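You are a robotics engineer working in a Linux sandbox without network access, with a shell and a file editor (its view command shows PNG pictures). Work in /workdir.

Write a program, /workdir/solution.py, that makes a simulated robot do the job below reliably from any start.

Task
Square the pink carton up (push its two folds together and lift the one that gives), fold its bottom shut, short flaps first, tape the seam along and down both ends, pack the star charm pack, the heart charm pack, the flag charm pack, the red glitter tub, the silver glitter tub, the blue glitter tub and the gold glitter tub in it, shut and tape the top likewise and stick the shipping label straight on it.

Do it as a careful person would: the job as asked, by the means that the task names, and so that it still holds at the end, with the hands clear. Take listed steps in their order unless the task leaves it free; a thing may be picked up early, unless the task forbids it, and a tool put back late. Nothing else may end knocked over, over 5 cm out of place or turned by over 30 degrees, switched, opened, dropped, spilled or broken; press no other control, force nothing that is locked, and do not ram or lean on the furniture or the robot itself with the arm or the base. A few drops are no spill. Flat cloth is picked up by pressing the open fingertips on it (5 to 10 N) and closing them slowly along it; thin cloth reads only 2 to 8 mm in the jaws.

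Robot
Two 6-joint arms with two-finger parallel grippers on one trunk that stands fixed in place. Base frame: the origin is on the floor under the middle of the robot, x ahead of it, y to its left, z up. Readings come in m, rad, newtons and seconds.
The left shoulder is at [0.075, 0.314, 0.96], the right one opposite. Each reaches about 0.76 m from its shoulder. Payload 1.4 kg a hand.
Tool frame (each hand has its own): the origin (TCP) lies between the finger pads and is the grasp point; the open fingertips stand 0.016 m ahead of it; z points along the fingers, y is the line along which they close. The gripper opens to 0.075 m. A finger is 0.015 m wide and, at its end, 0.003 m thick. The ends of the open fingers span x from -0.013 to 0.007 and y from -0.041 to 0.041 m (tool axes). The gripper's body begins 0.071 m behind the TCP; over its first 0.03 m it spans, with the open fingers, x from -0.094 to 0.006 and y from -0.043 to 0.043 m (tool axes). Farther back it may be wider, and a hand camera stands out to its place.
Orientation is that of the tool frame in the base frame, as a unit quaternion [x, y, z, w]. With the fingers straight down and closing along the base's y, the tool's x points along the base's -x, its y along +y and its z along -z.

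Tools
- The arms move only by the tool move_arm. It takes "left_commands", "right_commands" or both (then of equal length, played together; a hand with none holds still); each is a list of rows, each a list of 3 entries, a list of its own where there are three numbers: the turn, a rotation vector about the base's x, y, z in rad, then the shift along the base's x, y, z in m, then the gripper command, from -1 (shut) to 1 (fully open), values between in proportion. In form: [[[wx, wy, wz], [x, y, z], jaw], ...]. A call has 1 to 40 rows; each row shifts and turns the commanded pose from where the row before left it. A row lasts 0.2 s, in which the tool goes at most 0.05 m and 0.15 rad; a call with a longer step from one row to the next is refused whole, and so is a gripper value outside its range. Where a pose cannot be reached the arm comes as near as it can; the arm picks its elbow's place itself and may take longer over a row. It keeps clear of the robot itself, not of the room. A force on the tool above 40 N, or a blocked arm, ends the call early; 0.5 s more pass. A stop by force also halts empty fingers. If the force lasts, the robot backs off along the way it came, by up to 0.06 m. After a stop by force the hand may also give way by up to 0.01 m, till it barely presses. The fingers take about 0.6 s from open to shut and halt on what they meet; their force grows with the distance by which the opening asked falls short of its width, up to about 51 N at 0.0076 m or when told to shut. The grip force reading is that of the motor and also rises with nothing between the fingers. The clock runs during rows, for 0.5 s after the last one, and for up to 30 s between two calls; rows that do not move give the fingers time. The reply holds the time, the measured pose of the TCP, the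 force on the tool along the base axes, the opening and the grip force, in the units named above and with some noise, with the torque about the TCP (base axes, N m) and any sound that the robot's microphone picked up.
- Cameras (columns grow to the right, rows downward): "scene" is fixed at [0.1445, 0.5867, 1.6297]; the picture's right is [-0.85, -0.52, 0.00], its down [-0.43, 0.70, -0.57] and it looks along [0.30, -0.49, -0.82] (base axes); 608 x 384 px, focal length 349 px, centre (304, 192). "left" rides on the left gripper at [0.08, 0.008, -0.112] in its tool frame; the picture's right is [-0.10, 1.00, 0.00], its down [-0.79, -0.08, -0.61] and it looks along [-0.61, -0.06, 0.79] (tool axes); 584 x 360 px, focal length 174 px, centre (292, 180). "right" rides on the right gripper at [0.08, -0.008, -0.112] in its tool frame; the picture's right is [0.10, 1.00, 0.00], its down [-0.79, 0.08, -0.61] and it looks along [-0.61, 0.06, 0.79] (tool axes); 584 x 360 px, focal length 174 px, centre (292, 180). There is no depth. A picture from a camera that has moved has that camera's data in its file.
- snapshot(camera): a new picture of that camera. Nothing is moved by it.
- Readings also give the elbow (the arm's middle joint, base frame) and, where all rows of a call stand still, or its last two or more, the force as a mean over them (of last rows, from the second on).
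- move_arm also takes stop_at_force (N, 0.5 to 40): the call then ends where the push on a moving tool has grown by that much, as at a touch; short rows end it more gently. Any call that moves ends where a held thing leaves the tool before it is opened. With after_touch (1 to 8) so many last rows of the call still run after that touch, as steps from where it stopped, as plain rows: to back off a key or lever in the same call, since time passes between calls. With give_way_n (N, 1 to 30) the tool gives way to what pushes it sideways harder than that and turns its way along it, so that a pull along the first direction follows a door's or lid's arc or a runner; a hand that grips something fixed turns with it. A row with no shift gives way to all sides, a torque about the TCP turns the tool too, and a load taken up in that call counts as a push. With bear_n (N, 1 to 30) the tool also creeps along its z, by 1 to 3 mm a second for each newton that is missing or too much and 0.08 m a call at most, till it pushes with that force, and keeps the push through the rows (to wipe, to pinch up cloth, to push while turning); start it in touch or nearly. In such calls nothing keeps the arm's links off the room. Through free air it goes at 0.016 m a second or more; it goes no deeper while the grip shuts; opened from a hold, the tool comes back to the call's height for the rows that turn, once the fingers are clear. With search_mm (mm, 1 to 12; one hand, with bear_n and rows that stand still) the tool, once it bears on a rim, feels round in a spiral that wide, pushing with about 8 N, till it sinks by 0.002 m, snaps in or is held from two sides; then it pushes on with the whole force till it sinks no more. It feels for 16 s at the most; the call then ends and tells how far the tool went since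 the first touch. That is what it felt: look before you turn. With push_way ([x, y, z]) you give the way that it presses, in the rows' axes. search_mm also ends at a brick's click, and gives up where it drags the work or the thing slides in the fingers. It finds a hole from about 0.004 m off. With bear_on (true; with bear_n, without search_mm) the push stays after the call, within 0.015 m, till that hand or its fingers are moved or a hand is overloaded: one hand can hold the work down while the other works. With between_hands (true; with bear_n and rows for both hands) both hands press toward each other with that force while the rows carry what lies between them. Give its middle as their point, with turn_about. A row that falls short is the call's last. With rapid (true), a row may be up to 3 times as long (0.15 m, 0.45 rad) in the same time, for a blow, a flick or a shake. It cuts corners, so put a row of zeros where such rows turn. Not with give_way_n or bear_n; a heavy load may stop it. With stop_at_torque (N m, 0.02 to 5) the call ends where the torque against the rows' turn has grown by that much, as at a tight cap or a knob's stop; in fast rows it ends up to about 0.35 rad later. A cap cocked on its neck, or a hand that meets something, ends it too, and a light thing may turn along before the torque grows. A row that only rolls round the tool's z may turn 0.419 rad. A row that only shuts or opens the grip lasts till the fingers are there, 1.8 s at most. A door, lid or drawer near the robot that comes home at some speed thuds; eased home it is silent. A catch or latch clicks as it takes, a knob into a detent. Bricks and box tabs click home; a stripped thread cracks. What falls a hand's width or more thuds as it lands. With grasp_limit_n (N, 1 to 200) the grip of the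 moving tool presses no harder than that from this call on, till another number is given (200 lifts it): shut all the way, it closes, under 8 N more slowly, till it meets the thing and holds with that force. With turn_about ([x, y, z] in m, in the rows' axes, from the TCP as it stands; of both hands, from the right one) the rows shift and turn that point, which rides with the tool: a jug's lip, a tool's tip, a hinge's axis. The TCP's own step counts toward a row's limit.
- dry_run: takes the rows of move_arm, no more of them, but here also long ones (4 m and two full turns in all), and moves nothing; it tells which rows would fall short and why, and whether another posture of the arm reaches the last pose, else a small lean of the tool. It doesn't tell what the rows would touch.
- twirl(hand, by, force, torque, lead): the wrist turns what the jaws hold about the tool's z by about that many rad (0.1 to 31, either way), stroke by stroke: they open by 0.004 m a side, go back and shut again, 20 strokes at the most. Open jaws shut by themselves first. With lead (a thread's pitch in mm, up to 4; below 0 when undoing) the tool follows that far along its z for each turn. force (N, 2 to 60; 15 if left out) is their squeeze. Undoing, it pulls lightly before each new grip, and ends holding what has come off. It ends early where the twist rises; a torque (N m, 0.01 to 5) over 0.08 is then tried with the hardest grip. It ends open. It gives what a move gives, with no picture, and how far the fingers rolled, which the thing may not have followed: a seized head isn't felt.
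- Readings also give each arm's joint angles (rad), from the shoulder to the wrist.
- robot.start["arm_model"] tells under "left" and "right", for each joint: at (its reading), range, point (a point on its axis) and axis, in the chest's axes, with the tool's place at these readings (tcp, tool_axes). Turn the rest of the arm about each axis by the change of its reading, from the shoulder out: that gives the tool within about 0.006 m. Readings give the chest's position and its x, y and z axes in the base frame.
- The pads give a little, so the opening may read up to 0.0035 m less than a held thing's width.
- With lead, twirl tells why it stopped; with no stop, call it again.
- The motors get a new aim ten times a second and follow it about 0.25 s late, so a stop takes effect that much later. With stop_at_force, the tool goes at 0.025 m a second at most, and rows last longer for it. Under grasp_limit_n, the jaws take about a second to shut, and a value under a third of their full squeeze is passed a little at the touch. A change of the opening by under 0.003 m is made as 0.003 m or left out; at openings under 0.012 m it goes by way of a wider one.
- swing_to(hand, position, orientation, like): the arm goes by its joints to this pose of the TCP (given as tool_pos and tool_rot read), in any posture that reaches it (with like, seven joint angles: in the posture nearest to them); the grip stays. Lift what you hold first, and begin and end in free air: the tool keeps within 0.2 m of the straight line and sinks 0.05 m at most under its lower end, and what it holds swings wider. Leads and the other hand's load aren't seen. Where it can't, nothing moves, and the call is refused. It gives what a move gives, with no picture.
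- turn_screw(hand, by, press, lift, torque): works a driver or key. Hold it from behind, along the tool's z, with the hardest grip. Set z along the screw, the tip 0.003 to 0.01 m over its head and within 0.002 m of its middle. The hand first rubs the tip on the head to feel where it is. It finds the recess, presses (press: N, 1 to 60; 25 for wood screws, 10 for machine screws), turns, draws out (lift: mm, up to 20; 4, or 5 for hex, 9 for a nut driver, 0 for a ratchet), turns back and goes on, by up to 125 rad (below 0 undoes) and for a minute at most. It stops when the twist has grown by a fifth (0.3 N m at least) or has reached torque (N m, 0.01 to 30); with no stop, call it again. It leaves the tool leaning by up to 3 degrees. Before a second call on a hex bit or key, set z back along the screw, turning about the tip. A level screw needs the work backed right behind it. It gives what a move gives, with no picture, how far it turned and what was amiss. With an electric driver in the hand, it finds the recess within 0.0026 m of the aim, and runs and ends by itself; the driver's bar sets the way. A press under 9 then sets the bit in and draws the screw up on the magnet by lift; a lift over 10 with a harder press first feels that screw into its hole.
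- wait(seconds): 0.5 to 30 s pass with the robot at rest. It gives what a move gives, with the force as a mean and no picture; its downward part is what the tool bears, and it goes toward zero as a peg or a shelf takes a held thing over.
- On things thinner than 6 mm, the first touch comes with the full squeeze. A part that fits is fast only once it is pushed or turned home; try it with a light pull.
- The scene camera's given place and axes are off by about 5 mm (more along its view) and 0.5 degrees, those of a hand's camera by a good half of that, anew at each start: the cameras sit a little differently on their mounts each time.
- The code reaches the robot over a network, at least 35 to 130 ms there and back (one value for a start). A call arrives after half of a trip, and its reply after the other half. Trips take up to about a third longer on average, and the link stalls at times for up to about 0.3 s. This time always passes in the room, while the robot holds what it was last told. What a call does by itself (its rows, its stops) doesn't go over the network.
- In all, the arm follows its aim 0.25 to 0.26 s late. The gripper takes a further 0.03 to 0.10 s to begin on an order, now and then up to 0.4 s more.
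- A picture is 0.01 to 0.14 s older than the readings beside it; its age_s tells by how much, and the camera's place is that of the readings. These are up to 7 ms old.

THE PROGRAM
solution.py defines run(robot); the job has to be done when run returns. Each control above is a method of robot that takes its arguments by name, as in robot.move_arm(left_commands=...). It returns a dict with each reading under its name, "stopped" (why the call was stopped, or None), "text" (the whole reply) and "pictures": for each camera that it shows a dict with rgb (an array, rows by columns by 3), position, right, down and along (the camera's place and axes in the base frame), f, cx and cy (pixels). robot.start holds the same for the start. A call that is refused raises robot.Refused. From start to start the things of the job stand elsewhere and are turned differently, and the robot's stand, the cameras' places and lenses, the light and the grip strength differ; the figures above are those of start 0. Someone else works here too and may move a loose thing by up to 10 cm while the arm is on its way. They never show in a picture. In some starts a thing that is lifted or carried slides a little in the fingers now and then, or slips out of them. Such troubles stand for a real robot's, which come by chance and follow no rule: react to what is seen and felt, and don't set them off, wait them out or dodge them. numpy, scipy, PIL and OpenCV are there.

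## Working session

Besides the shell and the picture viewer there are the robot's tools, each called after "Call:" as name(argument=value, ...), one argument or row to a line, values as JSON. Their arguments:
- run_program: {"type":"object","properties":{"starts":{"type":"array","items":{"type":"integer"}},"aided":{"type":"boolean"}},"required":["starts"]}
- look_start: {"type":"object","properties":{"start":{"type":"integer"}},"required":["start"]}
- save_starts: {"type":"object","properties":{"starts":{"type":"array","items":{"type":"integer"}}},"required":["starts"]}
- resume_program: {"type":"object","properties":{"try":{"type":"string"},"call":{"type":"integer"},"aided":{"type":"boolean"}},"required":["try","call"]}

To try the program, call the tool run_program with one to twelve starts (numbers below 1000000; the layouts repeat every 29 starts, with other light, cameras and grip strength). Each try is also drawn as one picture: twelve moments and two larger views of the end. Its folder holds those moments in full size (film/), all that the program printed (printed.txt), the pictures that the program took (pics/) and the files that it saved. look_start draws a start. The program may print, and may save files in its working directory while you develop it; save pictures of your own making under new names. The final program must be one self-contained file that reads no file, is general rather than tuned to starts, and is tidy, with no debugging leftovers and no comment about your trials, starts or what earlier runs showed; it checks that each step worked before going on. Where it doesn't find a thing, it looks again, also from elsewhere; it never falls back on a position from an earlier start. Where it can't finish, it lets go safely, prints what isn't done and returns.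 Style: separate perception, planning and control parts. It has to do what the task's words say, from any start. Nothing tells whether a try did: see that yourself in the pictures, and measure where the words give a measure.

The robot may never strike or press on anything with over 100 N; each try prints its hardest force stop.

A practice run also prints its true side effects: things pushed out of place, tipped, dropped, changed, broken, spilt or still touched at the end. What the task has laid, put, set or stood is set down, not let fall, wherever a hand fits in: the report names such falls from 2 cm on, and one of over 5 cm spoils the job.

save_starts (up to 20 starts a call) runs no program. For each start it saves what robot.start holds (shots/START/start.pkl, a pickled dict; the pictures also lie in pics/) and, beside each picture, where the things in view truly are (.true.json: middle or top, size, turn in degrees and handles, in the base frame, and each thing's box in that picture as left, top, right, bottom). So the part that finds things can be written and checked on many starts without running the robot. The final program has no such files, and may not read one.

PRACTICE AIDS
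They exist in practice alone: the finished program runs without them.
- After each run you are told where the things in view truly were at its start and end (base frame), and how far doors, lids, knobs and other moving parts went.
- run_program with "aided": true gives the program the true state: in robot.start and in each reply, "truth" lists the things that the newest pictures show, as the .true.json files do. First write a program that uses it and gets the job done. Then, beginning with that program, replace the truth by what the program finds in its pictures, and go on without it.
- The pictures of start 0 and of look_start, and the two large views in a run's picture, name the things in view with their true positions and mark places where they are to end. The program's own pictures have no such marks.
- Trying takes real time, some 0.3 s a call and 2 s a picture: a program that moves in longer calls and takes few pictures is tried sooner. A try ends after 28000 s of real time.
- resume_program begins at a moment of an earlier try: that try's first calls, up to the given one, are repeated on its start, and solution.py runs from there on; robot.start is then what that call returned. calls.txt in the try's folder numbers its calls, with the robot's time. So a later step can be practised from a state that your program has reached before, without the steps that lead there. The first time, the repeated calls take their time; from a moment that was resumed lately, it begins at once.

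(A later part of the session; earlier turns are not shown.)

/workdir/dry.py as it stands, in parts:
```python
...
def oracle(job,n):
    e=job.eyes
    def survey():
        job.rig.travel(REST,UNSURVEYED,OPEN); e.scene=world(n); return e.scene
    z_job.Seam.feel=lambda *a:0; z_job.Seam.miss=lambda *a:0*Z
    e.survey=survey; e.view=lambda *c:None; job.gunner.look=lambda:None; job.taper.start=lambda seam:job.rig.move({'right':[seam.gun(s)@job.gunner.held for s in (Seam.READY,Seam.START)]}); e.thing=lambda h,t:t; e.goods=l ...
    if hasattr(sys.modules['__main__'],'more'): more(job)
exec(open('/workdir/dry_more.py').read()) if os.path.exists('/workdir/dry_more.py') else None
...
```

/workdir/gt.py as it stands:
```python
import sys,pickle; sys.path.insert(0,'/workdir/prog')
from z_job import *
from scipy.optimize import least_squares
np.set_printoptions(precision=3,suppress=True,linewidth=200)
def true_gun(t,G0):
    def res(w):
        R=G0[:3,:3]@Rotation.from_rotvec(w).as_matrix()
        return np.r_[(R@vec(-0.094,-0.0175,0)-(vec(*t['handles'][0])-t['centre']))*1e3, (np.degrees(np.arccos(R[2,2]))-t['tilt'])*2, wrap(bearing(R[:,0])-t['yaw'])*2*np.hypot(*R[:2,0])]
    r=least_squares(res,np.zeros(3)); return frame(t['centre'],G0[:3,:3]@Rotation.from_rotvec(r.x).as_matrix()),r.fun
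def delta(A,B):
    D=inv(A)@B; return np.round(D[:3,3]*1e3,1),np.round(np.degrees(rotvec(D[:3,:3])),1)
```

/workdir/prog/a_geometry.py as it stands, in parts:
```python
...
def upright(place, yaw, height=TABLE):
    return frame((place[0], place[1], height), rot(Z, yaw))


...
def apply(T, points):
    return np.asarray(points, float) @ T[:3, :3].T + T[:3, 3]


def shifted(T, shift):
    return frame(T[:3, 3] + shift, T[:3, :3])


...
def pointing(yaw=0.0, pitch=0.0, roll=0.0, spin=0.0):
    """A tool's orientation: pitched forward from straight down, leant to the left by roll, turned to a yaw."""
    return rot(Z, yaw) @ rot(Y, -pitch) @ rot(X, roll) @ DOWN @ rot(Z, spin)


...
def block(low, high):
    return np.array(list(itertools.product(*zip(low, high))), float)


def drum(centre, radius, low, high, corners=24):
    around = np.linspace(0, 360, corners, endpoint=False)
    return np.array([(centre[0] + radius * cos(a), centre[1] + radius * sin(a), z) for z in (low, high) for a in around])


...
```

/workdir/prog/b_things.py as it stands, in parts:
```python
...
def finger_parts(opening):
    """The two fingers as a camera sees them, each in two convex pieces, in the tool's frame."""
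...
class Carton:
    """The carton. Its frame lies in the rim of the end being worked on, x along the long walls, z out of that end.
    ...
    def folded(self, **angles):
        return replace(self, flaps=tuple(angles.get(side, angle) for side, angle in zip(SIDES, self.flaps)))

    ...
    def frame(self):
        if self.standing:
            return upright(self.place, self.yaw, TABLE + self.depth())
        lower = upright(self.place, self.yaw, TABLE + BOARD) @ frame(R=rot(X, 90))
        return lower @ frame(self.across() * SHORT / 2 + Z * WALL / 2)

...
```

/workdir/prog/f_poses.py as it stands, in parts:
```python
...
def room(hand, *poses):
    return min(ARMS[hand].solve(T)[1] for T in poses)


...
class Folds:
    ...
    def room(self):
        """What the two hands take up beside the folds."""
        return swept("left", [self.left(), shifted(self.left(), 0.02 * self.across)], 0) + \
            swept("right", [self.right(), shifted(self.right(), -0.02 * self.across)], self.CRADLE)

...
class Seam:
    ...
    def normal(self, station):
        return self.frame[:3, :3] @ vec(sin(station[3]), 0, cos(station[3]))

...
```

```bash
cd /workdir; cat prog/g_rig.py prog/h_eyes.py prog/i_carry.py
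```

```text
from f_poses import *
from scipy.spatial.transform import Rotation

# ---------------------------------------------------------------------------------------------------------------------
# Control: the two soft arms, moved by true poses and by the forces they are to exert
# ---------------------------------------------------------------------------------------------------------------------

NO_PUSH = np.zeros(3)
OPEN, SHUT = 1.0, -1.0


class Trouble(Exception):
    """A step did not work."""


def expect(condition, complaint):
    if not condition:
        raise Trouble(complaint)


def read_pose(reply, hand):
    return frame(reply[hand + "_tool_pos"], Rotation.from_quat(reply[hand + "_tool_rot"]).as_matrix())


def jaw_for(opening):
    return float(np.clip(opening / 0.0375 - 1, -1, 1))


class Hand:
    """What one hand is told to do: its true pose (aim), its jaw and its push; `sent` is the pose the robot holds."""

    def __init__(self, bias, read, opening):
        self.arm, self.bias, self.trim = bias.arm, bias, np.zeros(6)
        self.aim, self.sent, self.jaw, self.push = bias.true(read), read, jaw_for(opening), NO_PUSH
        self.lapsed, self.adrift = None, True
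        self.carry()

    def carry(self, load=(), weight=0.0, balance=TIP, point=TIP):
        """Declares the spheres round a load, its weight, its centre of mass and the point that pushes."""
        self.load, self.weight, self.balance, self.point = load, weight, balance, point

    def effort(self, T, push):
        """The joint torques that bear the load and exert the push."""
        if not self.weight and not push.any():
            return np.zeros(6)
        q = self.arm.solve(T)[0]
        return self.arm.torques(q, self.point, push) + self.arm.torques(q, self.balance, self.weight * Z)

    def command(self, T, push):
        """The pose to send so that the soft, offset joints come to T under that effort."""
        return self.bias.read(T, self.trim + self.effort(T, push) * (1 / Arm.STIFFNESS + Arm.FLEX))

    def steps(self, rows):
        """The rows of move_arm that lead through the given absolute rows."""
        steps, self.lapsed = [], None
        for sent, self.jaw, self.aim, self.push in rows:
            distance, angle = gap(self.sent, sent)
            sent = blend(self.sent, sent, 1 / max(1, distance / 0.0499, angle / 0.1499))
            steps.append([rotvec(sent[:3, :3] @ self.sent[:3, :3].T).tolist(),
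                          (sent[:3, 3] - self.sent[:3, 3]).tolist(), float(self.jaw)])
            self.sent = sent
        return steps

    def states(self, legs):
        """The (pose, jaw, push) after each leg; a leg is a pose, a jaw value, a push or a tuple of these."""
        states = [(self.aim, self.jaw, self.push)]
        for leg in legs if isinstance(legs, list) else [legs]:
            parts = {np.ndim(part): part for part in (leg if isinstance(leg, tuple) else [leg])}
            pose, jaw, push = states[-1]
            states.append((parts.get(2, pose), parts.get(0, jaw), parts.get(1, NO_PUSH if 2 in parts else push)))
        return states


class Rig:
    """Moves the arms and takes pictures."""

    def __init__(self, robot, biases):
        self.robot, self.now, self.heard = robot, robot.start, ""
        self.hands = {name: Hand(biases[name], read_pose(self.now, name), self.opening(name)) for name in HANDS}

    def pose(self, name):
        hand = self.hands[name]
        return hand.bias.true(read_pose(self.now, name), -Arm.FLEX * hand.effort(hand.aim, hand.push))

    def aim(self, name):
        return self.hands[name].aim

    def lag(self, name):
        return self.pose(name)[:3, 3] - self.aim(name)[:3, 3]

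    def opening(self, name):
        return self.now[name + "_width"]

    def spheres(self, name, loaded=True):
        return spheres_at(name, self.aim(name), self.opening(name), self.hands[name].load if loaded else ())

    def set_biases(self, biases):
        for name, hand in self.hands.items():
            hand.aim, hand.bias = biases[name].true(hand.bias.read(hand.aim)), biases[name]

    def rows(self, plans, speed, turn):
        """Rows (sent pose, jaw, aim, push) for plans with equally many legs, which the hands run in step."""
        rows = {name: [] for name in plans}
        sent = {name: self.hands[name].sent for name in plans}
        for index in range(1, len(next(iter(plans.values())))):
            count, extra = 1, {}
            for name, states in plans.items():
                hand, (A, _, a), (B, _, b) = self.hands[name], states[index - 1], states[index]
                extra[name] = inv(hand.command(A, a)) @ sent[name]
                fine = [sent[name]] + [hand.command(blend(A, B, s), a + s * (b - a)) for s in (1 / 3, 2 / 3, 1)]
                distance, angle = 3 * np.max(list(map(gap, fine, fine[1:])), 0)
                count = max(count, distance / 0.046, angle / 0.138, *(vec(*gap(A, B)) / vec(speed, turn) / 0.2))
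            count = int(np.ceil(count - 1e-6))
            for name, states in plans.items():
                (A, _, a), (B, jaw, b) = states[index - 1], states[index]
                for s in np.arange(1, count + 1) / count:
                    T, push = blend(A, B, s), a + s * (b - a)
                    sent[name] = self.hands[name].command(T, push) @ blend(extra[name], np.eye(4), s)
                    rows[name].append((sent[name], jaw, T, push))
        return rows

    def move(self, legs, speed=0.23, turn=0.69, hold=0):
        """Runs the legs given for each hand, then `hold` rows at rest; raises Trouble if the robot ends them early."""
        plans = {name: self.hands[name].states(legs[name]) for name in legs}
        if len({len(states) for states in plans.values()}) == 1:
            rows = self.rows(plans, speed, turn)
        else:
            rows = {name: self.rows({name: states}, speed, turn)[name] for name, states in plans.items()}
        count = max(map(len, rows.values())) + hold
        self.play({name: own + own[-1:] * (count - len(own)) for name, own in rows.items()}, count)

    def play(self, rows, count):
        first = 0
        while first < count:
            for name, hand in self.hands.items():
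                if name not in rows and hand.lapsed is not None:
                    rows[name] = [hand.lapsed] * count
            commands = {name + "_commands": self.hands[name].steps(rows[name][first:first + 40]) for name in rows}
            self.now = self.robot.move_arm(**commands)
            self.heard += " " + str(self.now.get("heard", ""))
            why = self.now["stopped"] or next((key for key in self.now if "out of reach" in key), "")
            if not why:
                first += 40
                continue
            harmless = "left the tool" in why and not any(len(hand.load) for hand in self.hands.values())
            for name, hand in self.hands.items():
                if name not in rows:
                    hand.lapsed = (hand.sent, hand.jaw, hand.aim, hand.push)
                elif not harmless:
                    hand.aim, hand.push, hand.trim = self.pose(name), NO_PUSH, np.zeros(6)
                hand.sent, hand.adrift = read_pose(self.now, name), True
            if not harmless:
                raise Trouble("the arm was stopped: " + why)
            row = re.search(r"row (\d+)", why)
            first = min(first + (int(row[1]) - 1 if row else 39), count - 1)

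    def correct(self, *names, gain=0.8):
        """Leans the next commands against what the joints lag behind, up to a bounded effort."""
        for name in names:
            hand = self.hands[name]
            lag = hand.arm.solve(hand.aim)[0] - hand.arm.solve(self.pose(name))[0]
            hand.trim = np.clip(hand.trim + gain * lag, -Arm.EFFORT / Arm.STIFFNESS, Arm.EFFORT / Arm.STIFFNESS)

    def relax(self, *names):
        for name in names or HANDS:
            self.hands[name].trim = np.zeros(6)

    def track(self, legs, **pace):
        """Moves and then corrects the lag, so that a path of such moves is held under load."""
        self.move(legs, **pace)
        self.correct(*legs)

    def anchor(self, name):
        """In free air, makes the pose that the robot holds known again after a stop."""
        hand = self.hands[name]
        if hand.adrift:
            sent = hand.command(hand.aim, NO_PUSH)
            try:
                self.now = self.robot.swing_to(hand=name, position=sent[:3, 3].tolist(),
                                               orientation=Rotation.from_matrix(sent[:3, :3]).as_quat().tolist())
            except self.robot.Refused:
                return
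            hand.sent, hand.lapsed, hand.adrift = sent, None, bool(self.now["stopped"])

    def travel(self, goals, solids, jaw=None):
        """Takes one or both hands to poses in free air, round the solids and each other."""
        self.relax(*goals)
        legs = {}
        for name, goal in goals.items():
            hand, other = self.hands[name], OTHER[name]
            expect(hand.arm.solve(goal)[1] > 0, f"the {name} hand can't reach where it has to go")
            opening = self.opening(name) if jaw is None else (jaw + 1) * 0.0375
            obstacle = self.spheres(other) if other not in goals else None
            legs[name], _ = route(name, hand.aim, goal, solids, opening, hand.load, obstacle)
            if jaw is not None:
                legs[name][0] = (legs[name][0], jaw)
        self.move(legs, hold=1)
        for name in goals:
            self.anchor(name)

    def snapshot(self, camera):
        return self.robot.snapshot(camera=camera)["pictures"][camera]
from g_rig import *

# ---------------------------------------------------------------------------------------------------------------------
# Looking: moving the cameras to where they can see, and keeping the scene up to date
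# ---------------------------------------------------------------------------------------------------------------------

GOODS_AREA, LABEL_AREA, GUN_AREA = ((0.22, -0.35), (0.8, 0.45)), ((0.45, -0.2), (0.85, 0.35)), ((0.25, -0.85), (0.78, -0.25))


class Eyes:
    def __init__(self, rig, optics):
        self.rig, self.optics, self.scene = rig, optics, None

    def view(self, camera, hide_loads=True):
        arms = np.vstack([self.rig.spheres(hand, hide_loads) for hand in HANDS if hand != camera])
        return self.optics.view(camera, self.rig.snapshot(camera), self.rig.opening(camera) if camera in HANDS else 0, arms)

    def tour(self, hand, poses, solids):
        views = []
        for T in poses:
            self.rig.travel({hand: T}, solids, OPEN)
            views.append(self.view(hand))
        self.rig.travel({hand: REST[hand]}, solids)
        return views

    def survey(self):
        """Calibrates the arms on the flat carton and finds everything."""
        self.rig.travel(REST, UNSURVEYED, OPEN)
        views = [self.view("scene")]
        for hand, above in zip(HANDS, (OVER_GOODS, OVER_GUN)):
            views += self.tour(hand, [ARMS[hand].pose(vec(*q)) for q in CALIBRATION[hand]] + above, UNSURVEYED)
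        guess = search_carton(views[:1], Carton(vec(0.45, -0.18), -90, 88, standing=False), 0.18, 30)
        carton, agreement = self.optics.calibrate(views, fit_carton(views[:1], guess, 0, 0)[0])
        expect(agreement > 0.7, "the flat carton is not found")
        self.rig.set_biases(self.optics.biases)
        gun, score = find_gun(views, *GUN_AREA)
        expect(score > 0.5, "the tape gun is not found")
        label, score = find_thing(views, LABEL, *LABEL_AREA)
        expect(score > 0.5, "the shipping label is not found")
        goods = find_goods(views, GOODS, *GOODS_AREA, [label.place])
        known = [carton.solid(), *Gun.solids(gun), *feeder(label), *(thing.solid() for thing in goods.values())]
        front, clutter = survey_table(views, known)
        self.scene = Scene(carton, goods, gun, label, front, clutter + feeder(label))
        return self.scene

    def carton(self, guess, hands=HANDS, lean=6.0, loose=()):
        """Looks at the carton with the fixed camera and from the given hands, which go to where they see it well.

        `loose` names the flaps whose angles are to be measured.
        """
        scene = self.scene
        scene.carton = guess
        self.rig.travel({hand: vantage(hand, guess, scene.solids()) for hand in hands}, scene.solids())
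        views = [self.view(camera) for camera in ("scene", *hands)]
        doubts = [12 if side in loose else 2 for side in SIDES]
        carton, fit = fit_carton(views, guess, lean, doubts)
        if fit.agreement < 0.75:
            other = fit_carton(views, search_carton(views, guess, 0.12, 30), lean, doubts)
            carton, fit = max((carton, fit), other, key=lambda found: found[1].count)
        for again in (True, False):
            fitted, carton = carton, carton.folded(**{side: flap_angle(views, carton, side) for side in loose})
            if not again or max(abs(np.subtract(carton.flaps, fitted.flaps))) < 9:
                break
            carton, fit = fit_carton(views, carton, lean, 2)
        expect(fit.agreement > 0.55, "the carton is not seen as it should be")
        scene.carton = carton
        return carton

    def carton_stayed(self, *hands):
        """Whether the carton is still where it was, as seen from where the hands are now."""
        before = self.scene.carton
        carton, fit = fit_carton([self.view(camera) for camera in ("scene", *hands)], before, 0, 3)
        return fit.agreement > 0.5 and np.linalg.norm(carton.place - before.place) < 0.012

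    def goods(self, kinds):
        """Looks the table over for goods whose place is not known."""
        scene = self.scene
        for kind in kinds:
            scene.goods.pop(kind, None)
        self.rig.travel(REST, scene.solids())
        views = [self.view("scene")]
        for hand, poses in (("left", OVER_GOODS), ("right", [vantage("right", scene.carton, scene.solids())])):
            views += self.tour(hand, [T for T in poses if merit(hand, [T], scene.solids(), 0.075) > 0.5], scene.solids())
            for view in views:
                view.hide(scene.carton.parts(), margin=2)
            taken = [thing.place for thing in (scene.label, *scene.goods.values())]
            scene.goods.update(find_goods(views, [kind for kind in kinds if kind not in scene.goods], *GOODS_AREA, taken))
            if all(kind in scene.goods for kind in kinds):
                return
        raise Trouble("not all the goods are found")

    def thing(self, hand, thing):
        """A thing as a hand above it sees it, or None if it isn't there."""
        taken = [other.place for other in self.scene.goods.values() if other.kind != thing.kind]
        seen, score = find_thing([self.view(hand)], thing.kind, thing.place - 0.02, thing.place + 0.02, taken)
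        turn = wrap(seen.yaw - thing.yaw, thing.kind.symmetry) if thing.kind.symmetry else 0.0
        return replace(seen, yaw=thing.yaw + turn) if score > 0.6 else None

    def gun(self):
        """Looks for the gun anywhere on its side of the table."""
        scene = self.scene
        gun, score = find_gun(self.tour("right", OVER_GUN, scene.solids()), *GUN_AREA)
        expect(score > 0.5, "the tape gun is not found")
        scene.gun = gun
from h_eyes import *

# ---------------------------------------------------------------------------------------------------------------------
# Control: taking things up and setting them down
# ---------------------------------------------------------------------------------------------------------------------


class Worker:
    """What all the skills share: the arms, the cameras and what is known of the table."""

    def __init__(self, rig, eyes):
        self.rig, self.eyes = rig, eyes

    @property
    def scene(self):
        return self.eyes.scene

    def go(self, goals, jaw=None):
        self.rig.travel(goals, self.scene.solids(), jaw)
        self.rig.correct(*goals)

    def descend(self, hand, T):
        self.rig.track({hand: blend(T, hover(T), 0.35)}, speed=0.15)
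        self.rig.track({hand: shifted(T, 0.005 * Z)}, speed=0.06)
        self.rig.move({hand: T}, speed=0.04)

    def grip(self, hand, jaw, low, high, what):
        self.rig.move({hand: jaw}, hold=3)
        expect(low < self.rig.opening(hand) < high, f"the {hand} hand missed {what}")

    def let_go(self, hand, jaw, away):
        self.rig.hands[hand].carry()
        self.rig.relax(hand)
        self.rig.move({hand: jaw}, hold=2)
        self.rig.move({hand: away}, speed=0.15)


class Porter(Worker):
    """Carries the goods about."""

    def take(self, hand, kind, choose):
        """Lifts a thing in the grasp that choose(thing) gives; returns the thing as it stood, and the grasp."""
        for _ in range(4):
            thing = self.scene.goods[kind]
            T, value = choose(thing)
            expect(value > 0, f"the {kind.name} can't be reached")
            self.go({hand: hover(T)}, jaw_for(opening_for(thing)))
            seen = self.eyes.thing(hand, thing)
            if seen is None:
                self.eyes.goods([kind])
                continue
            self.scene.goods[kind] = seen
            if np.linalg.norm(seen.place - thing.place) < 0.015 and abs(seen.yaw - thing.yaw) < 12:
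                break
        else:
            raise Trouble(f"the {kind.name} is not where it was seen")
        T = upright(seen.place, seen.yaw) @ inv(upright(thing.place, thing.yaw)) @ T
        self.descend(hand, T)
        width = 2 * kind.half
        self.grip(hand, jaw_for(width - 0.0055), width - 0.0045, width + 0.005, f"the {kind.name}")
        self.rig.hands[hand].carry([(0, 0, 0.002, 1.3 * kind.half)], 0.3)
        del self.scene.goods[kind]
        self.rig.move({hand: blend(T, hover(T), 0.7)}, speed=0.15)
        return seen, T

    def reach_for(self, kind, keep_out):
        """The hand that can take a thing, once any other goods that hinder it are out of the way."""
        scene, thing = self.scene, self.scene.goods[kind]
        for without in ([kind], GOODS):
            options = {hand: best_grasp(hand, thing, scene.solids("table", *without)) for hand in HANDS}
            hand = "left" if options["left"][1] > 0.35 else max(HANDS, key=lambda name: options[name][1])
            if options[hand][1] > 0:
                break
        else:
            raise Trouble(f"the {kind.name} can't be reached")
        if without is GOODS:
            needed = swept(hand, [options[hand][0]], opening_for(thing))
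            for other in list(scene.goods.values()):
                if other.kind != kind and clearance(footprint(other), needed) < 0:
                    self.shift(other.kind, other.place, keep_out + needed)
        return hand

    def shift(self, kind, wanted, keep_out, fits=lambda thing: 1.0):
        """Sets a thing down on the table as near as can be to the place wanted."""
        scene, hand = self.scene, self.reach_for(kind, keep_out)
        self.go({OTHER[hand]: REST[OTHER[hand]]})
        thing, T = self.take(hand, kind, lambda thing: best_grasp(hand, thing, scene.solids("table", kind)))
        there, release = best_release(hand, thing, T, free_places(thing, scene, wanted, keep_out), scene.solids("table"), fits)
        there, release = (thing, T) if there is None else (there, release)
        self.go({hand: blend(release, hover(release), 0.7)})
        self.descend(hand, release)
        self.let_go(hand, jaw_for(opening_for(thing)), hover(release))
        scene.goods[kind] = there
        seen = self.eyes.thing(hand, there)
        if seen is None:
            self.eyes.goods([kind])
        else:
            scene.goods[kind] = seen

    def clear(self, keep_out):
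        """Moves the goods out of the given solids."""
        scene = self.scene
        missing = [kind for kind in GOODS if kind not in scene.goods]
        if missing:
            self.eyes.goods(missing)
        for _ in range(2 * len(GOODS)):
            inside = [thing for thing in scene.goods.values() if clearance(footprint(thing), keep_out) < 0]
            if not inside:
                return
            thing = max(inside, key=lambda thing: thing.place[1])
            self.shift(thing.kind, vec(min(thing.place[0], 0.5), 0.14), keep_out)
        raise Trouble("the goods stay in the way")


class Gunner(Worker):
    """Handles the tape gun with the right hand. `held` is the tool's pose in the gun's frame."""

    held = berth = first_hold = first_look = None

    def way_to(self, G):
        return max((15, 28, 0, 42), key=lambda pitch: gun_merit(G, pitch, self.scene))

    def take(self, way):
        scene, grip = self.scene, gun_grip(way)
        for _ in range(4):
            before = scene.gun
            self.go({"right": hover(before @ grip)}, jaw_for(0.06))
            seen, fit = fit_gun([self.eyes.view("right")], before)
            if fit.agreement < 0.5:
                self.eyes.gun()
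                continue
            scene.gun = seen
            if gap(seen, before)[0] < 0.015:
                break
        else:
            raise Trouble("the tape gun is not where it was seen")
        self.descend("right", seen @ grip)
        self.grip("right", SHUT, Gun.WIDTH - 0.006, Gun.WIDTH + 0.005, "the tape gun")
        self.hold(shifted(grip, (inv(seen) @ self.rig.pose("right") - grip)[:3, 3] * [1, 0, 1]))
        scene.gun, self.first_hold = None, self.held
        self.first_look = self.look()
        self.rig.move({"right": shifted(seen @ grip, 0.04 * Z)}, speed=0.1)
        return seen

    def hold(self, held, share=1.0):
        self.held = held
        self.rig.hands["right"].carry(Gun.spheres(inv(held)), share * Gun.WEIGHT, *apply(inv(held), [Gun.BALANCE, Gun.ROLLER]))

    def take_for_taping(self, keep_out):
        """Takes the gun up the other way round, after turning it on the table if it doesn't lie handily for that."""
        scene = self.scene
        if gun_merit(scene.gun, "taping", scene) < 0.3:
            berth = gun_berth(scene, self.way_to(scene.gun), True, keep_out)
            expect(berth is not None, "there is no room to turn the tape gun")
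            self.carry_to(berth)
        self.berth = self.take("taping")

    def look(self):
        """The tool's pose in the gun's frame, as the hand's own camera makes it out."""
        expect(self.rig.opening("right") > Gun.WIDTH - 0.006, "the tape gun has slipped out")
        view = self.eyes.view("right")
        T = view.pose @ inv(self.rig.hands["right"].bias.mount)
        G, fit = fit_gun([view], T @ inv(self.first_hold), held=True)
        return inv(G) @ T if fit.agreement > 0.4 else None

    def gauge(self):
        """Sees how far the gun has slid in the fingers since they shut."""
        now = self.look()
        if now is not None and self.first_look is not None:
            self.hold(self.first_hold @ inv(self.first_look) @ now)

    def put(self, G):
        T = G @ self.held
        self.go({"right": shifted(T, 0.04 * Z)})
        self.rig.track({"right": shifted(T, 0.012 * Z)}, speed=0.08)
        self.hold(self.held, 0.4)
        self.rig.move({"right": T}, speed=0.03, hold=1)
        self.hold(self.held, 0.0)
        self.rig.relax("right")
        self.rig.move({"right": T})
        self.let_go("right", jaw_for(0.06), hover(T))
        self.held, self.scene.gun = None, G
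        seen, fit = fit_gun([self.eyes.view("right")], G)
        if fit.agreement < 0.5:
            self.eyes.gun()
        else:
            self.scene.gun = seen

    def carry_to(self, G):
        self.take(self.way_to(self.scene.gun))
        self.put(G)

    def make_room(self, keep_out):
        """Lays the gun out of the way; if it can be done, so that it is ready for taping."""
        scene = self.scene
        if clearance(Gun.spheres(scene.gun), keep_out) < 0:
            way = self.way_to(scene.gun)
            berth = gun_berth(scene, way, True, keep_out)
            berth = gun_berth(scene, way, False, keep_out) if berth is None else berth
            expect(berth is not None, "there is no room for the tape gun")
            self.carry_to(berth)
```

```bash
cd /workdir; cat prog/j_folds.py prog/k_tape.py prog/l_turn.py prog/z_job.py; cat t37.py
```

```text
from i_carry import *

# ---------------------------------------------------------------------------------------------------------------------
# Control: squaring the carton up, standing it and folding its flaps
# ---------------------------------------------------------------------------------------------------------------------

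ACROSS, SLANT = -85.0, -40.0


class Folder(Worker):
    """Works on the open carton. Short flaps are folded while it stands ACROSS the table, long ones at a SLANT."""

    def square(self):
        rig, carton = self.rig, self.scene.carton
        folds = Folds(carton)
        left, right = folds.left(), folds.right()
        angles = [angle for angle in (7, 12, 20, 30, 45, 60, 75, 90, 100) if angle > 90 - carton.lean]
        flat = carton.lean > 80
        ready = shifted(right, HOVER) if flat else folds.lifting(90 - carton.lean, 0.05)[0]
        rig.move({"left": SHUT, "right": jaw_for(Folds.CRADLE)})
        self.go({"left": shifted(left, HOVER), "right": ready})
        expect(self.eyes.carton_stayed(*HANDS), "the carton has moved")
        rig.track({"left": shifted(left, 0.02 * Z), "right": shifted(right, 0.02 * Z) if flat else ready}, speed=0.12)
        rig.move({"left": shifted(left, -0.008 * Z), "right": shifted(right, -0.008 * Z) if flat else ready}, speed=0.04, hold=1)
        left, inward = rig.pose("left"), -folds.across
        if flat:
            right = shifted(right, rig.lag("right")[2] * Z - 0.008 * Z + 0.024 * folds.across)
            rig.move({"left": (left, -8 * Z), "right": right}, speed=0.05)
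            rig.move({"left": (left, 8 * (inward - Z)), "right": (right, -8 * inward)}, speed=0.05, hold=1)
            left = rig.pose("left")
            folds.feel(rig.pose("right"))
            expect(abs(folds.hinge[0] + LONG / 2) < 0.022, "the fingers missed the carton's folds")
            rig.move({"left": (left, 20 * inward - 10 * Z), "right": folds.lifting(2)}, speed=0.05)
        for first in range(0, len(angles), 2):
            lifts = [folds.lifting(angle) for angle in angles[first:first + 2]]
            rig.move({"left": [(left, -(push @ inward) * inward - 8 * Z) for _, push in lifts], "right": lifts}, speed=0.1)
        rig.move({"right": folds.lifting(108)})
        rig.relax("left")
        rig.move({"left": [shifted(left, 0.012 * (Z - inward)), shifted(left, 0.08 * (Z - inward))]})
        rig.move({"right": [folds.lifting(angle) for angle in (120, 130, 138)]}, speed=0.1)
        rig.move({"right": [folds.lifting(120), folds.lifting(100)[0], shifted(folds.lifting(85)[0], 0.035 * (Z + inward))]}, speed=0.15)
        expect(abs(self.eyes.carton(replace(carton, lean=6.0), lean=15).lean) < 20, "the carton did not stay square")

    def stand(self):
        """Stands the lying carton up by a flap of the end that faces the robot."""
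        rig, lying = self.rig, self.scene.carton
        before, around, bent = upper_flap_grip(lying)
        self.go({"left": REST["left"], "right": before}, OPEN)
        expect(self.eyes.carton_stayed("right"), "the carton has moved")
        rig.track({"right": around}, speed=0.1)
        rig.move({"right": [(blend(around, bent, 0.5), 0.0), (bent, SHUT)]}, speed=0.04)
        self.grip("right", SHUT, 0.0005, 0.008, "the carton's flap")
        rig.relax("right")
        goal = Carton(self.scene.bench(), ACROSS, lying.lean, floored=lying.floored).folded(right=-20)
        raised, over, down = shifted(bent, 0.1 * Z), standing_grip(goal, 17, 0.03, 0.055), standing_grip(goal, 15, 0, 0.005)
        rig.move({"right": raised}, speed=0.12)
        rig.track({"right": [frame((raised[:3, 3] + over[:3, 3]) / 2 + [-0.03, 0, 0.04], pointing(0, 30, -10)), over]})
        rig.move({"right": down}, speed=0.04, hold=1)
        self.let_go("right", 0.0, backed(down, 0.04))
        self.eyes.carton(goal, lean=12, loose=SIDES)

    def ramp_down(self, side):
        """Starts a short flap off, bearing on it so steeply that the open carton neither slides nor folds flat."""
        rig, carton = self.rig, self.scene.carton
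        start = max(0.0, carton.angle(side))
        ready = shifted(ramping(carton, side, start), 0.012 * Z + 0.004 * hinge_axes(carton, side)[0])
        self.go({"right": shifted(ready, 0.015 * Z)}, SHUT)
        rig.track({"right": ready})
        for angle in (12, 24, 35, 44, 52):
            rig.move({"right": (ramping(carton, side, max(angle, start)), -4 * Z)})
            rig.correct("right", gain=0.5)
        rig.relax("right")
        rig.move({"right": [ramping(carton, side, 35, 0.002), shifted(ramping(carton, side, 20, 0.006), 0.03 * Z)]}, speed=0.12)
        self.eyes.carton(carton.folded(**{side: 28.0}), loose=SIDES)

    def fold_short_flaps(self):
        """Bends both short flaps far inward at once, so that they stay nearly shut."""
        rig, carton = self.rig, self.scene.carton
        if not carton.floored and min(carton.angle("near"), carton.angle("far")) < 18:
            for side in ("far", "near"):
                self.go({"left": REST["left"]})
                self.ramp_down(side)
            carton = self.scene.carton
        starts = dict(zip(HANDS, (carton.angle("near"), carton.angle("far"))))
        self.go({hand: overbending(carton, hand, starts[hand], 0.035) for hand in HANDS}, SHUT)
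        rig.track({hand: overbending(carton, hand, starts[hand], 0.012) for hand in HANDS})
        for angle in (15, 30, 45, 60, 75, 90, 105, 120, 132, 140):
            if angle > min(starts.values()):
                rig.track({hand: overbending(carton, hand, max(angle, starts[hand] + 5)) for hand in HANDS})
        rig.relax()
        rig.move({hand: [overbending(carton, hand, *at) for at in ((115, 0.002), (80, 0.006), (50, 0.02), (20, 0.03))] for hand in HANDS},
                 speed=0.12)
        carton = self.eyes.carton(carton.folded(near=73, far=73), loose=SIDES)
        expect(min(carton.angle("near"), carton.angle("far")) > 55, "a short flap sprang back")

    def spread(self):
        """Wedges the open right fingers between the short flaps, bears these down, and steers the carton to its slant."""
        rig, carton = self.rig, self.scene.carton
        self.go({"right": between_flaps(carton, 0.085, 0.0, 25)}, 0.2)
        rig.track({"right": [between_flaps(carton, 0.035), between_flaps(carton, 0.012)]}, speed=0.1)
        rig.move({"right": [between_flaps(carton, 0.007), jaw_for(0.07)]}, hold=1)
        rig.move({"right": [(between_flaps(carton, -0.015), -8 * Z), (between_flaps(carton, -0.036), jaw_for(0.066), -6 * Z)]}, speed=0.04, hold=1)
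        goal = replace(carton, place=self.scene.bench(), yaw=SLANT)
        rig.relax("right")
        rig.track({"right": [between_flaps(partway(carton, goal, s), -0.03) for s in np.linspace(0, 1, 5)]}, speed=0.07, turn=0.4)
        rig.move({"right": (between_flaps(goal, -0.036), -3 * Z)}, speed=0.05, hold=1)
        self.eyes.carton(goal.folded(near=105, far=105), ["left"])

    def start_long_flap(self):
        """Bends the left flap in over the short ones while these are held down; it then holds them by itself."""
        rig = self.rig
        self.spread()
        carton = self.scene.carton
        start = carton.angle("left")
        self.go({"left": flap_grip(carton, start, 0.06)}, 0.2)
        rig.track({"left": flap_grip(carton, start)}, speed=0.1)
        rig.move({"left": flap_grip(carton, start)})
        self.grip("left", SHUT, 0.0005, 0.008, "the long flap")
        for angle in (15, 30, 45):
            rig.track({"left": flap_grip(carton, max(angle, start))})
        rig.relax("right")
        rig.move({"right": [0.0, 0.0, 0.0, between_flaps(carton, 0.03, -0.035, 20), between_flaps(carton, 0.09, -0.045, 25)]})
        self.go({"right": vantage("right", carton, self.scene.solids())})
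        for angle in (58, 70):
            rig.track({"left": flap_grip(carton, angle)})
        rig.relax("left")
        rig.move({"left": flap_grip(carton, 36)})
        self.let_go("left", -0.3, flap_grip(carton, 36, 0.06))
        carton = self.eyes.carton(carton.folded(left=30, near=86, far=86), loose=HANDS)
        expect(carton.angle("left") > 22, "the long flap did not go in over the short ones")

    def fold_long_flaps(self):
        """Presses both long flaps shut at once, from opposite sides; they then stay half shut."""
        rig, carton = self.rig, self.scene.carton
        starts = {side: carton.angle(side) - 3 for side in HANDS}
        self.go({side: shifted(pressing(carton, side, starts[side], 0.035), 0.02 * Z) for side in HANDS}, SHUT)
        rig.track({side: pressing(carton, side, starts[side], 0.012) for side in HANDS})
        for angles in ((38, -3), (48, 6), (60, 9), (74, 9), (86, 9), (93, 9)):
            rig.track({side: (pressing(carton, side, max(angle, starts[side])), flap_push(carton, side, angle, starts[side]))
                       for side, angle in zip(HANDS, angles)})
        for angle in (24, 40, 56, 70, 82, 93):
            push = flap_push(carton, "right", angle, starts["right"])
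            rig.move({"left": (pressing(carton, "left", 93), -10 * Z - 0.6 * push * [1, 1, 0]),
                      "right": (pressing(carton, "right", max(angle, starts["right"])), push)})
            rig.correct("right")
        rig.relax()
        rig.move({side: [pressing(carton, side, *at) for at in ((70, 0.003), (48, 0.012), (35, 0.035))] for side in HANDS}, speed=0.1)
        carton = self.eyes.carton(carton.folded(left=42, right=42, near=88, far=88), loose=HANDS)
        expect(min(carton.angle("left"), carton.angle("right")) > 34, "a long flap sprang back")

    def hold_shut(self):
        """Shuts both long flaps with the left fingers, which stay on them."""
        rig, carton = self.rig, self.scene.carton
        start = min(carton.angle("left"), carton.angle("right"))
        self.go({"left": astride(carton, start, 0.04)[0]}, OPEN)
        rig.track({"left": astride(carton, start, 0.008)[0]}, speed=0.1)
        for angle in (55, 68, 80, 91):
            pose, opening = astride(carton, angle)
            rig.track({"left": (pose, jaw_for(opening), -11 * ramp(angle, start, 90) * Z)}, speed=0.05)
        self.scene.carton = carton.folded(left=90, right=90, near=90, far=90)
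from j_folds import *

# ---------------------------------------------------------------------------------------------------------------------
# Control: taping
# ---------------------------------------------------------------------------------------------------------------------


class Taper(Worker):
    """Tapes the seam of the end that is up: the right hand rolls the gun, the left one holds the carton."""

    FORCE = 5.5

    def __init__(self, rig, eyes, gunner, folder):
        super().__init__(rig, eyes)
        self.gunner, self.folder = gunner, folder

    def press(self, seam, station, force):
        self.rig.move({"right": (seam.gun(station) @ self.gunner.held, -force * seam.normal(station))}, speed=0.05)

    def roll(self, seam, stations):
        """Leads the roller through stations with an even force, following the surface where it is flat."""
        rig, held = self.rig, self.gunner.held
        for station in stations:
            *_, slope, share = station
            for _ in range(3):
                self.press(seam, station, share * self.FORCE)
                if share == 1 and slope % 90:
                    break
                if share == 1:
                    expect(abs(seam.feel(station, rig.pose("right") @ inv(held))) < 0.025, "the roller lost the carton")
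                    rig.hands["right"].aim = seam.gun(station) @ held
                rig.correct("right", gain=0.5 if share == 1 else 0.8)
                if share == 1 or np.linalg.norm(seam.miss(station, rig.pose("right") @ inv(held))) < 0.006:
                    break

    def prepare(self):
        scene, gunner = self.scene, self.gunner
        self.go({"left": vantage("left", scene.carton, scene.solids())})
        gunner.take_for_taping(scene.working_room())
        self.go({"right": Seam(scene.carton).gun(Seam.READY) @ gunner.held})
        gunner.gauge()
        self.eyes.carton(scene.carton, ["left"], lean=2)
        self.folder.hold_shut()

    def start(self, seam):
        """Presses the tape's end on the far wall, harder and harder till it is heard to take."""
        rig, held = self.rig, self.gunner.held
        rig.track({"right": [seam.gun(Seam.READY) @ held, seam.gun(Seam.START, 0.015) @ held]}, speed=0.1)
        rig.move({"left": -14 * Z})
        rig.correct("right")
        rig.heard = ""
        for force in (3, 5.5, 7, 8.5, 10):
            self.press(seam, Seam.START, force)
            if force > 3 and "rip" in rig.heard:
                return
        raise Trouble("the tape doesn't take")

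    def tape(self):
        rig, scene, gunner = self.rig, self.scene, self.gunner
        carton = scene.carton
        seam = Seam(carton)
        self.start(seam)
        self.roll(seam, [Seam.START] + Seam.RISE)
        rig.relax("left")
        rig.move({"left": [astride(carton, 90, 0.02)[0], (steadying(carton, 0.025), SHUT)]}, speed=0.12)
        rig.correct("left")
        rig.move({"left": [steadying(carton, 0.002), (steadying(carton), -14 * Z)]}, speed=0.05)
        rig.correct("left", gain=0.5)
        self.roll(seam, Seam.RUN + Seam.FALL)
        for last in Seam.CUT:
            self.roll(seam, [last])
            if "snap" in rig.heard:
                break
        rig.relax()
        rig.move({"right": seam.gun(last, 0.02) @ gunner.held}, speed=0.06)
        rig.move({"left": steadying(carton, 0.05), "right": shifted(seam.gun(last, 0.03), 0.09 * Z) @ gunner.held}, speed=0.12)
        expect("snap" in rig.heard, "the tape was not cut")
        gunner.put(gunner.berth)
        self.eyes.carton(scene.carton, lean=2)
from k_tape import *

# ---------------------------------------------------------------------------------------------------------------------
# Control: turning the carton over
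# ---------------------------------------------------------------------------------------------------------------------


class Turner(Worker):
    """Pinches the carton between both hands to turn it round on the table, and to lay it on its side."""

    FORCE, HANDOVER = 12.0, -57.0

    def close(self, pinch):
        rig, carton = self.rig, self.scene.carton
        ready = {hand: T for hand, (T, _) in pinch.poses(carton, 0.025).items()}
        self.go({hand: shifted(T, 0.05 * Z) for hand, T in ready.items()}, SHUT)
        expect(self.eyes.carton_stayed(*HANDS), "the carton has moved")
        rig.track(ready, speed=0.1)
        rig.track({hand: T for hand, (T, _) in pinch.poses(carton, 0.006).items()}, speed=0.06)
        pinch.half += self.lead(pinch.poses(carton))

    def lead(self, *stages, down=0.0, speed=0.08):
        """Takes the pinch through stages; returns how much farther apart than planned each hand stays."""
        rig = self.rig
        rig.move({hand: [(stage[hand][0], -self.FORCE * stage[hand][1] - down * Z) for stage in stages] for hand in HANDS},
                 speed=speed, turn=0.5)
        wider = np.mean([rig.lag(hand) @ stages[-1][hand][1] for hand in HANDS])
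        expect(abs(wider) < 0.014, "the carton has slipped from between the hands")
        for hand, (T, normal) in stages[-1].items():
            rig.hands[hand].aim = shifted(T, wider * normal)
        rig.correct(*HANDS, gain=0.6)
        return wider

    def part(self, stage):
        self.rig.relax()
        self.rig.move({hand: [shifted(T, 0.004 * normal), shifted(T, 0.03 * normal), shifted(T, 0.04 * normal + 0.06 * Z)]
                       for hand, (T, normal) in stage.items()}, speed=0.1)

    def drag(self, pinch, goal):
        carton = self.scene.carton
        for shares in ((0.15, 0.3), (0.5, 0.7), (0.85, 1.0)):
            self.lead(*(pinch.poses(partway(carton, goal, s)) for s in shares), down=0.7)
        self.scene.carton = goal

    def swivel(self):
        """Turns the carton so far that the right hand can get at its farther end."""
        scene, pinch = self.scene, Pinch(ends=False)
        if scene.carton.yaw > self.HANDOVER + 6:
            self.close(pinch)
            self.drag(pinch, replace(scene.carton, place=scene.bench() - [0.01, 0], yaw=self.HANDOVER))
            self.part(pinch.poses(scene.carton))
            expect(self.eyes.carton(scene.carton, lean=2).yaw < self.HANDOVER + 6, "the carton did not turn")

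    def lay_down(self):
        """Lays the carton on its side, with its open top toward the robot."""
        scene, pinch = self.scene, Pinch(ends=True)
        self.close(pinch)
        self.drag(pinch, replace(scene.carton, place=scene.bench(), yaw=ACROSS))
        carton, tilt = scene.carton, Pinch.CARRIED
        lying = Carton(vec(max(0.48, scene.front + 0.17), carton.place[1]), ACROSS, -carton.lean, standing=False, floored=True)
        foot = replace(carton, place=lying.place - (WALL / 2 + FLAP + SHORT / 2 + BOARD) * vec(-sin(ACROSS), cos(ACROSS)))
        self.lead(pinch.poses(carton, lift=0.025), speed=0.05)
        for s in (1 / 3, 2 / 3, 1):
            self.lead(pinch.poses(partway(carton, foot, s), tilt=s * tilt, lift=0.018))
        self.lead(pinch.poses(foot, tilt=tilt), speed=0.04)
        for tilts in ((52, 58), (65, 72), (79, 85), (90,)):
            self.lead(*(pinch.poses(foot, tilt=tilt) for tilt in tilts), down=1.5, speed=0.05)
        self.part(pinch.poses(foot, tilt=90))
        self.eyes.carton(lying, lean=3)
from l_turn import *

# ---------------------------------------------------------------------------------------------------------------------
# The job
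# ---------------------------------------------------------------------------------------------------------------------


class Job:
    def __init__(self, robot):
        optics = Optics(robot.start["pictures"], {hand: read_pose(robot.start, hand) for hand in HANDS})
        self.rig = Rig(robot, optics.biases)
        self.eyes = Eyes(self.rig, optics)
        self.porter, self.gunner, self.folder, self.turner = (skill(self.rig, self.eyes) for skill in (Porter, Gunner, Folder, Turner))
        self.taper = Taper(self.rig, self.eyes, self.gunner, self.folder)
        self.gun_home = None

    def steps(self):
        return [("find the things", self.survey),
                ("lay the gun aside", self.gun_aside),
                ("make room", self.make_room),
                ("square the carton up", self.folder.square),
                ("stand it bottom up", self.folder.stand),
                ("fold the bottom's short flaps", self.folder.fold_short_flaps),
                ("start the bottom's first long flap", self.folder.start_long_flap),
                ("fold the bottom's long flaps", self.folder.fold_long_flaps),
                ("take the gun to tape the bottom", self.taper.prepare),
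                ("tape the bottom", self.taper.tape),
                ("turn the carton round", self.turner.swivel),
                ("lay it on its side", self.turner.lay_down),
                ("stand it upright", self.folder.stand)]

    def survey(self):
        self.gun_home = self.eyes.survey().gun

    def keep_out(self):
        scene = self.eyes.scene
        return scene.working_room() + Folds(scene.carton).room()

    def gun_aside(self):
        self.gunner.make_room(self.keep_out())

    def make_room(self):
        self.porter.clear(self.keep_out())
from gt import *
a=ARMS['left']; print([ (k,np.round(getattr(a,k),2)) for k in ('low','high') if hasattr(a,k)] or [k for k in a.__dict__])
def place(c,x,y,lean,roll):
    s=np.sign(x) or 1
    R=rot(Z,c.yaw)@rot(X,roll)@pointing(180 if s>0 else 0,-lean)
    return frame(apply(upright(c.place,c.yaw),(x,y,0.007+0.0225+0.004)),R)
for hand in HANDS:
 for yaw in (-85,-70,-55,-100):
  for xy in ((0.40,-0.12),(0.445,-0.165),(0.445,-0.09),(0.485,-0.1),(0.485,-0.04),(0.5,-0.165)):
    c=Carton(vec(*xy),yaw,floored=True); out=[]
    for x,y,lean,roll in ((-0.056,-0.019,22,3),(0.056,-0.019,22,3),(-0.001,-0.019,0,3),(0.001,-0.019,0,3),(-0.08,0.035,25,14),(0.08,0.035,25,14),(-0.03,0.035,18,14),(0.03,0.035,18,14)):
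        T=place(c,x,y,lean,roll); out.append(room(hand,T,shifted(T,0.19*Z)))
    if yaw==-85 or max(out)>0: print(hand,yaw,xy,np.round(out,2))
```

```bash
cd /workdir; cat gt.py | head -30; python3 t37.py | head -20; ls runs/049_start10 | head -50; cat > t38.py <<'E'
from gt import *
from scipy.optimize import minimize
import sys
FL=28
def edges(P,n=5):
    s=np.linspace(0,1,n)[:,None,None,None]
    return (P[None,:,None]*s+P[None,None]*(1-s)).reshape(-1,3)
def cloud(opening):
    body=[block((-0.094,-0.043,-0.101),(0.006,0.043,-0.068)),block((-0.075,-0.03,-0.15),(-0.01,0.03,-0.09))]
    P=np.unique(np.round(np.vstack([edges(p) for p in finger_parts(opening)+body]),4),axis=0)
    S=np.vstack([np.column_stack([P,np.zeros(len(P))]),HAND_BALLS[3:],[(-0.044,0,-0.166,0.042)]])
    return S
CL={k:cloud(2*k.half+0.008) for k in GOODS}
c0=Carton(vec(0,0),0,floored=True).folded(near=-FL,far=-FL,right=-12,left=0)
def box_clear(P,r):
    z=P[:,2]; rim=0.102
    # distance to walls and flaps as polylines
    out=[]
    for d,h,fl in ((P[:,0],0.108,FL),(-P[:,0],0.108,FL),(P[:,1],0.073,0),(-P[:,1],0.073,12)):
        u,v=d-h,z-rim
        along=u*sin(fl)+v*cos(fl); off=-u*cos(fl)+v*sin(fl)
        dist=np.where(v<0,-u,np.where(along<0.078,np.maximum(off,-u),np.hypot(along-0.078,np.maximum(off,0))))
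        out.append((dist-r).min())
    return min(out)
def item_clear(P,r,k,x,y,yaw):
    p=(P-[x,y,0])@rot(Z,yaw)
    h=(np.hypot(p[:,0],p[:,1]) if not k.symmetry else np.maximum(abs(p[:,0]),abs(p[:,1])))-k.half
    return (np.maximum(h,p[:,2]-0.008-k.height)-r).min()
def outline(k): return drum((0,0),k.half,0.01,0.011,12) if not k.symmetry else edges(block((-.025,-.025,.01),(.025,.025,.011))[::2],5)
def pose(k,side,v):
    x,y,lean,roll,yaw,off=v
    R=rot(Z,yaw)@rot(X,roll)@pointing(180 if side>0 else 0,-lean)
    return frame(vec(x,y,0.008+(0.025 if k.symmetry else 0.029)+0.006)+rot(Z,yaw)@vec(off*bool(k.symmetry),0,0),R)
def clear(k,side,v,placed):
    T=pose(k,side,v); S=CL[k]; P=apply(T,S[:,:3]); r=S[:,3]
    O=apply(upright(v[:2],v[4],0),outline(k))
    b=min(box_clear(P+dz*Z,r) for dz in (0,0.04)); b=min(b,box_clear(O,0))
    it=min([min(item_clear(P,r,*q),item_clear(O,0,*q)) for q in placed]+[1])
    return b,it
def reach(k,side,v,yaw):
    T=pose(k,side,v)
    return min(room('right',upright(b,yaw)@shifted(T,dz*Z)) for b in ((0.445,-0.165),(0.5,-0.165)) for dz in (0,0.17))
LO=vec(-.09,-.06,-5,-12,-25,-.012); HI=vec(.09,.06,27,14,25,.012)
def total(V,sides,yaw,show=False):
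    placed=[];sc=[]
    for k,s,v in zip(GOODS,sides,V):
        b,it=clear(k,s,v,placed); rr=reach(k,s,v,yaw); placed.append((k,v[0],v[1],v[4]))
        sc+=[b+0.001,it,(rr-0.08)*0.1]
        if show: print(k.name,s,np.round(v*[1e3,1e3,1,1,1,1e3]),'box %.1f item %.1f reach %.2f'%(b*1e3,it*1e3,rr))
    sc=np.array(sc); return -0.0015*np.log(np.exp(-sc/0.0015).sum())
if __name__=='__main__':
    rng=np.random.default_rng(0); yaw=float(sys.argv[2]); s=1 if sys.argv[1]=='far' else -1
    V=np.array([(-.07,s*.025,22,8*s,0,0),(.07,s*.025,22,8*s,0,0),(0,s*.025,0,8*s,0,0),(-.08,-s*.027,25,-6*s,0,0),(.08,-s*.027,25,-6*s,0,0),(-.03,-s*.027,15,-6*s,0,0),(.03,-s*.027,15,-6*s,0,0)])
    sides=[-1,1,1,-1,1,-1,1]; best=total(V,sides,yaw)
    import time; t0=time.time()
    while time.time()-t0<100:
        W=V.copy(); i=rng.integers(7); W[i]=np.clip(W[i]+(HI-LO)*rng.normal(size=6)*rng.choice([.01,.03,.08])*(rng.random(6)<.5),LO,HI)
        t=total(W,sides,yaw)
        if t>best: best,V=t,W
    print(sys.argv,best); total(V,sides,yaw,True)
E
export OMP_NUM_THREADS=1; python3 t38.py far -75 & python3 t38.py near -75; wait
```

```text
import sys,pickle; sys.path.insert(0,'/workdir/prog')
from z_job import *
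from scipy.optimize import least_squares
np.set_printoptions(precision=3,suppress=True,linewidth=200)
def true_gun(t,G0):
    def res(w):
        R=G0[:3,:3]@Rotation.from_rotvec(w).as_matrix()
        return np.r_[(R@vec(-0.094,-0.0175,0)-(vec(*t['handles'][0])-t['centre']))*1e3, (np.degrees(np.arccos(R[2,2]))-t['tilt'])*2, wrap(bearing(R[:,0])-t['yaw'])*2*np.hypot(*R[:2,0])]
    r=least_squares(res,np.zeros(3)); return frame(t['centre'],G0[:3,:3]@Rotation.from_rotvec(r.x).as_matrix()),r.fun
def delta(A,B):
    D=inv(A)@B; return np.round(D[:3,3]*1e3,1),np.round(np.degrees(rotvec(D[:3,:3])),1)
['sign', 'base']
left -85 (0.4, -0.12) [-0.87 -0.5  -0.74 -0.49 -0.82 -0.42 -1.03 -0.38]
left -85 (0.445, -0.165) [-1.44 -0.49 -1.28 -0.66 -1.38 -0.47 -1.61 -0.38]
left -85 (0.445, -0.09) [-0.89 -0.4  -0.76 -0.38 -0.85 -0.33 -1.04 -0.28]
left -85 (0.485, -0.1) [-1.18 -0.36 -1.04 -0.5  -1.15 -0.34 -1.34 -0.25]
left -85 (0.485, -0.04) [-0.79 -0.27 -0.68 -0.25 -0.77 -0.22 -0.94 -0.16]
left -85 (0.5, -0.165) [-1.75 -0.65 -1.58 -0.96 -1.71 -0.78 -1.93 -0.66]
left -100 (0.485, -0.04) [-0.63  0.02 -0.57 -0.25 -0.64 -0.16 -0.78 -0.11]
right -85 (0.4, -0.12) [0.17 0.12 0.17 0.25 0.16 0.31 0.25 0.28]
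right -85 (0.445, -0.165) [0.33 0.16 0.27 0.22 0.3  0.36 0.39 0.31]
right -85 (0.445, -0.09) [ 0.14 -0.03  0.15  0.12  0.13  0.15  0.22  0.09]
right -85 (0.485, -0.1) [ 0.2  -0.13  0.13 -0.01  0.19  0.04  0.27 -0.11]
right -85 (0.485, -0.04) [ 0.07 -0.26  0.03 -0.22  0.08 -0.27  0.15 -0.39]
right -85 (0.5, -0.165) [0.32 0.03 0.15 0.08 0.34 0.22 0.41 0.15]
right -70 (0.4, -0.12) [0.41 0.26 0.29 0.27 0.43 0.48 0.52 0.42]
right -70 (0.445, -0.165) [0.29 0.31 0.25 0.25 0.52 0.53 0.45 0.46]
right -70 (0.445, -0.09) [0.33 0.14 0.2  0.16 0.4  0.35 0.48 0.29]
right -70 (0.485, -0.1) [0.22 0.08 0.1  0.07 0.42 0.28 0.34 0.2 ]
right -70 (0.485, -0.04) [ 0.19 -0.1  -0.02 -0.12  0.34 -0.14  0.29 -0.22]
right -70 (0.5, -0.165) [0.15 0.22 0.11 0.13 0.35 0.43 0.28 0.35]
calls.txt
ck_11_466.10.pkl
ck_12_498.70.pkl
ck_13_527.20.pkl
film
film.png
fit001.pkl
fit004.pkl
fit007.pkl
fit010.pkl
fit013.pkl
fit015.pkl
pics
printed.txt
solution.py
v001.pkl
v002.pkl
v003.pkl
v004.pkl
v005.pkl
v006.pkl
v007.pkl
v008.pkl
v009.pkl
v010.pkl
v011.pkl
v012.pkl
v013.pkl
v014.pkl
v015.pkl
v016.pkl
v017.pkl
['t38.py', 'far', '-75'] 0.0003922193052801312
star charm pack -1 [-59.  37.  27.  14. -12.  12.] box 3.0 item 1000.0 reach 0.34
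heart charm pack 1 [ 68.  37.  17.  14.  16. -12.] box 3.5 item 26.6 reach 0.30
flag charm pack 1 [ 8. 33.  6. 14. 23. -5.] box 6.8 item 6.7 reach 0.22
red glitter tub -1 [-84. -24.  22.  -2.   1.  -1.] box 3.6 item 4.6 reach 0.16
silver glitter tub 1 [ 86. -25.  24.  -1.  -1.  -1.] box 2.0 item 3.9 reach 0.13
blue glitter tub -1 [-38. -24.  19.  -0.   0.  -4.] box 2.6 item 3.6 reach 0.14
gold glitter tub 1 [ 40. -19.   7.   3.   0.   3.] box 4.3 item 4.3 reach 0.18
['t38.py', 'near', '-75'] -0.0007212218907752346
star charm pack -1 [-80. -20.  25.  -2.   1.   3.] box 2.4 item 1000.0 reach 0.15
heart charm pack 1 [ 82. -22.  27.  -2.  -1.  12.] box 0.6 item 31.1 reach 0.12
flag charm pack 1 [ 23. -19.  10.   1.   0.  12.] box 1.5 item 8.1 reach 0.13
red glitter tub -1 [-70.  37.  24.  14.  -7.   2.] box 3.5 item 3.9 reach 0.37
silver glitter tub 1 [73. 34. 19. 10.  5. -2.] box 1.7 item 1.9 reach 0.35
blue glitter tub -1 [-29.  14.  15.   2. -16.  -9.] box 12.8 item 7.8 reach 0.23
gold glitter tub 1 [25. 36.  4. 14.  1.  4.] box 2.1 item 2.7 reach 0.36
```

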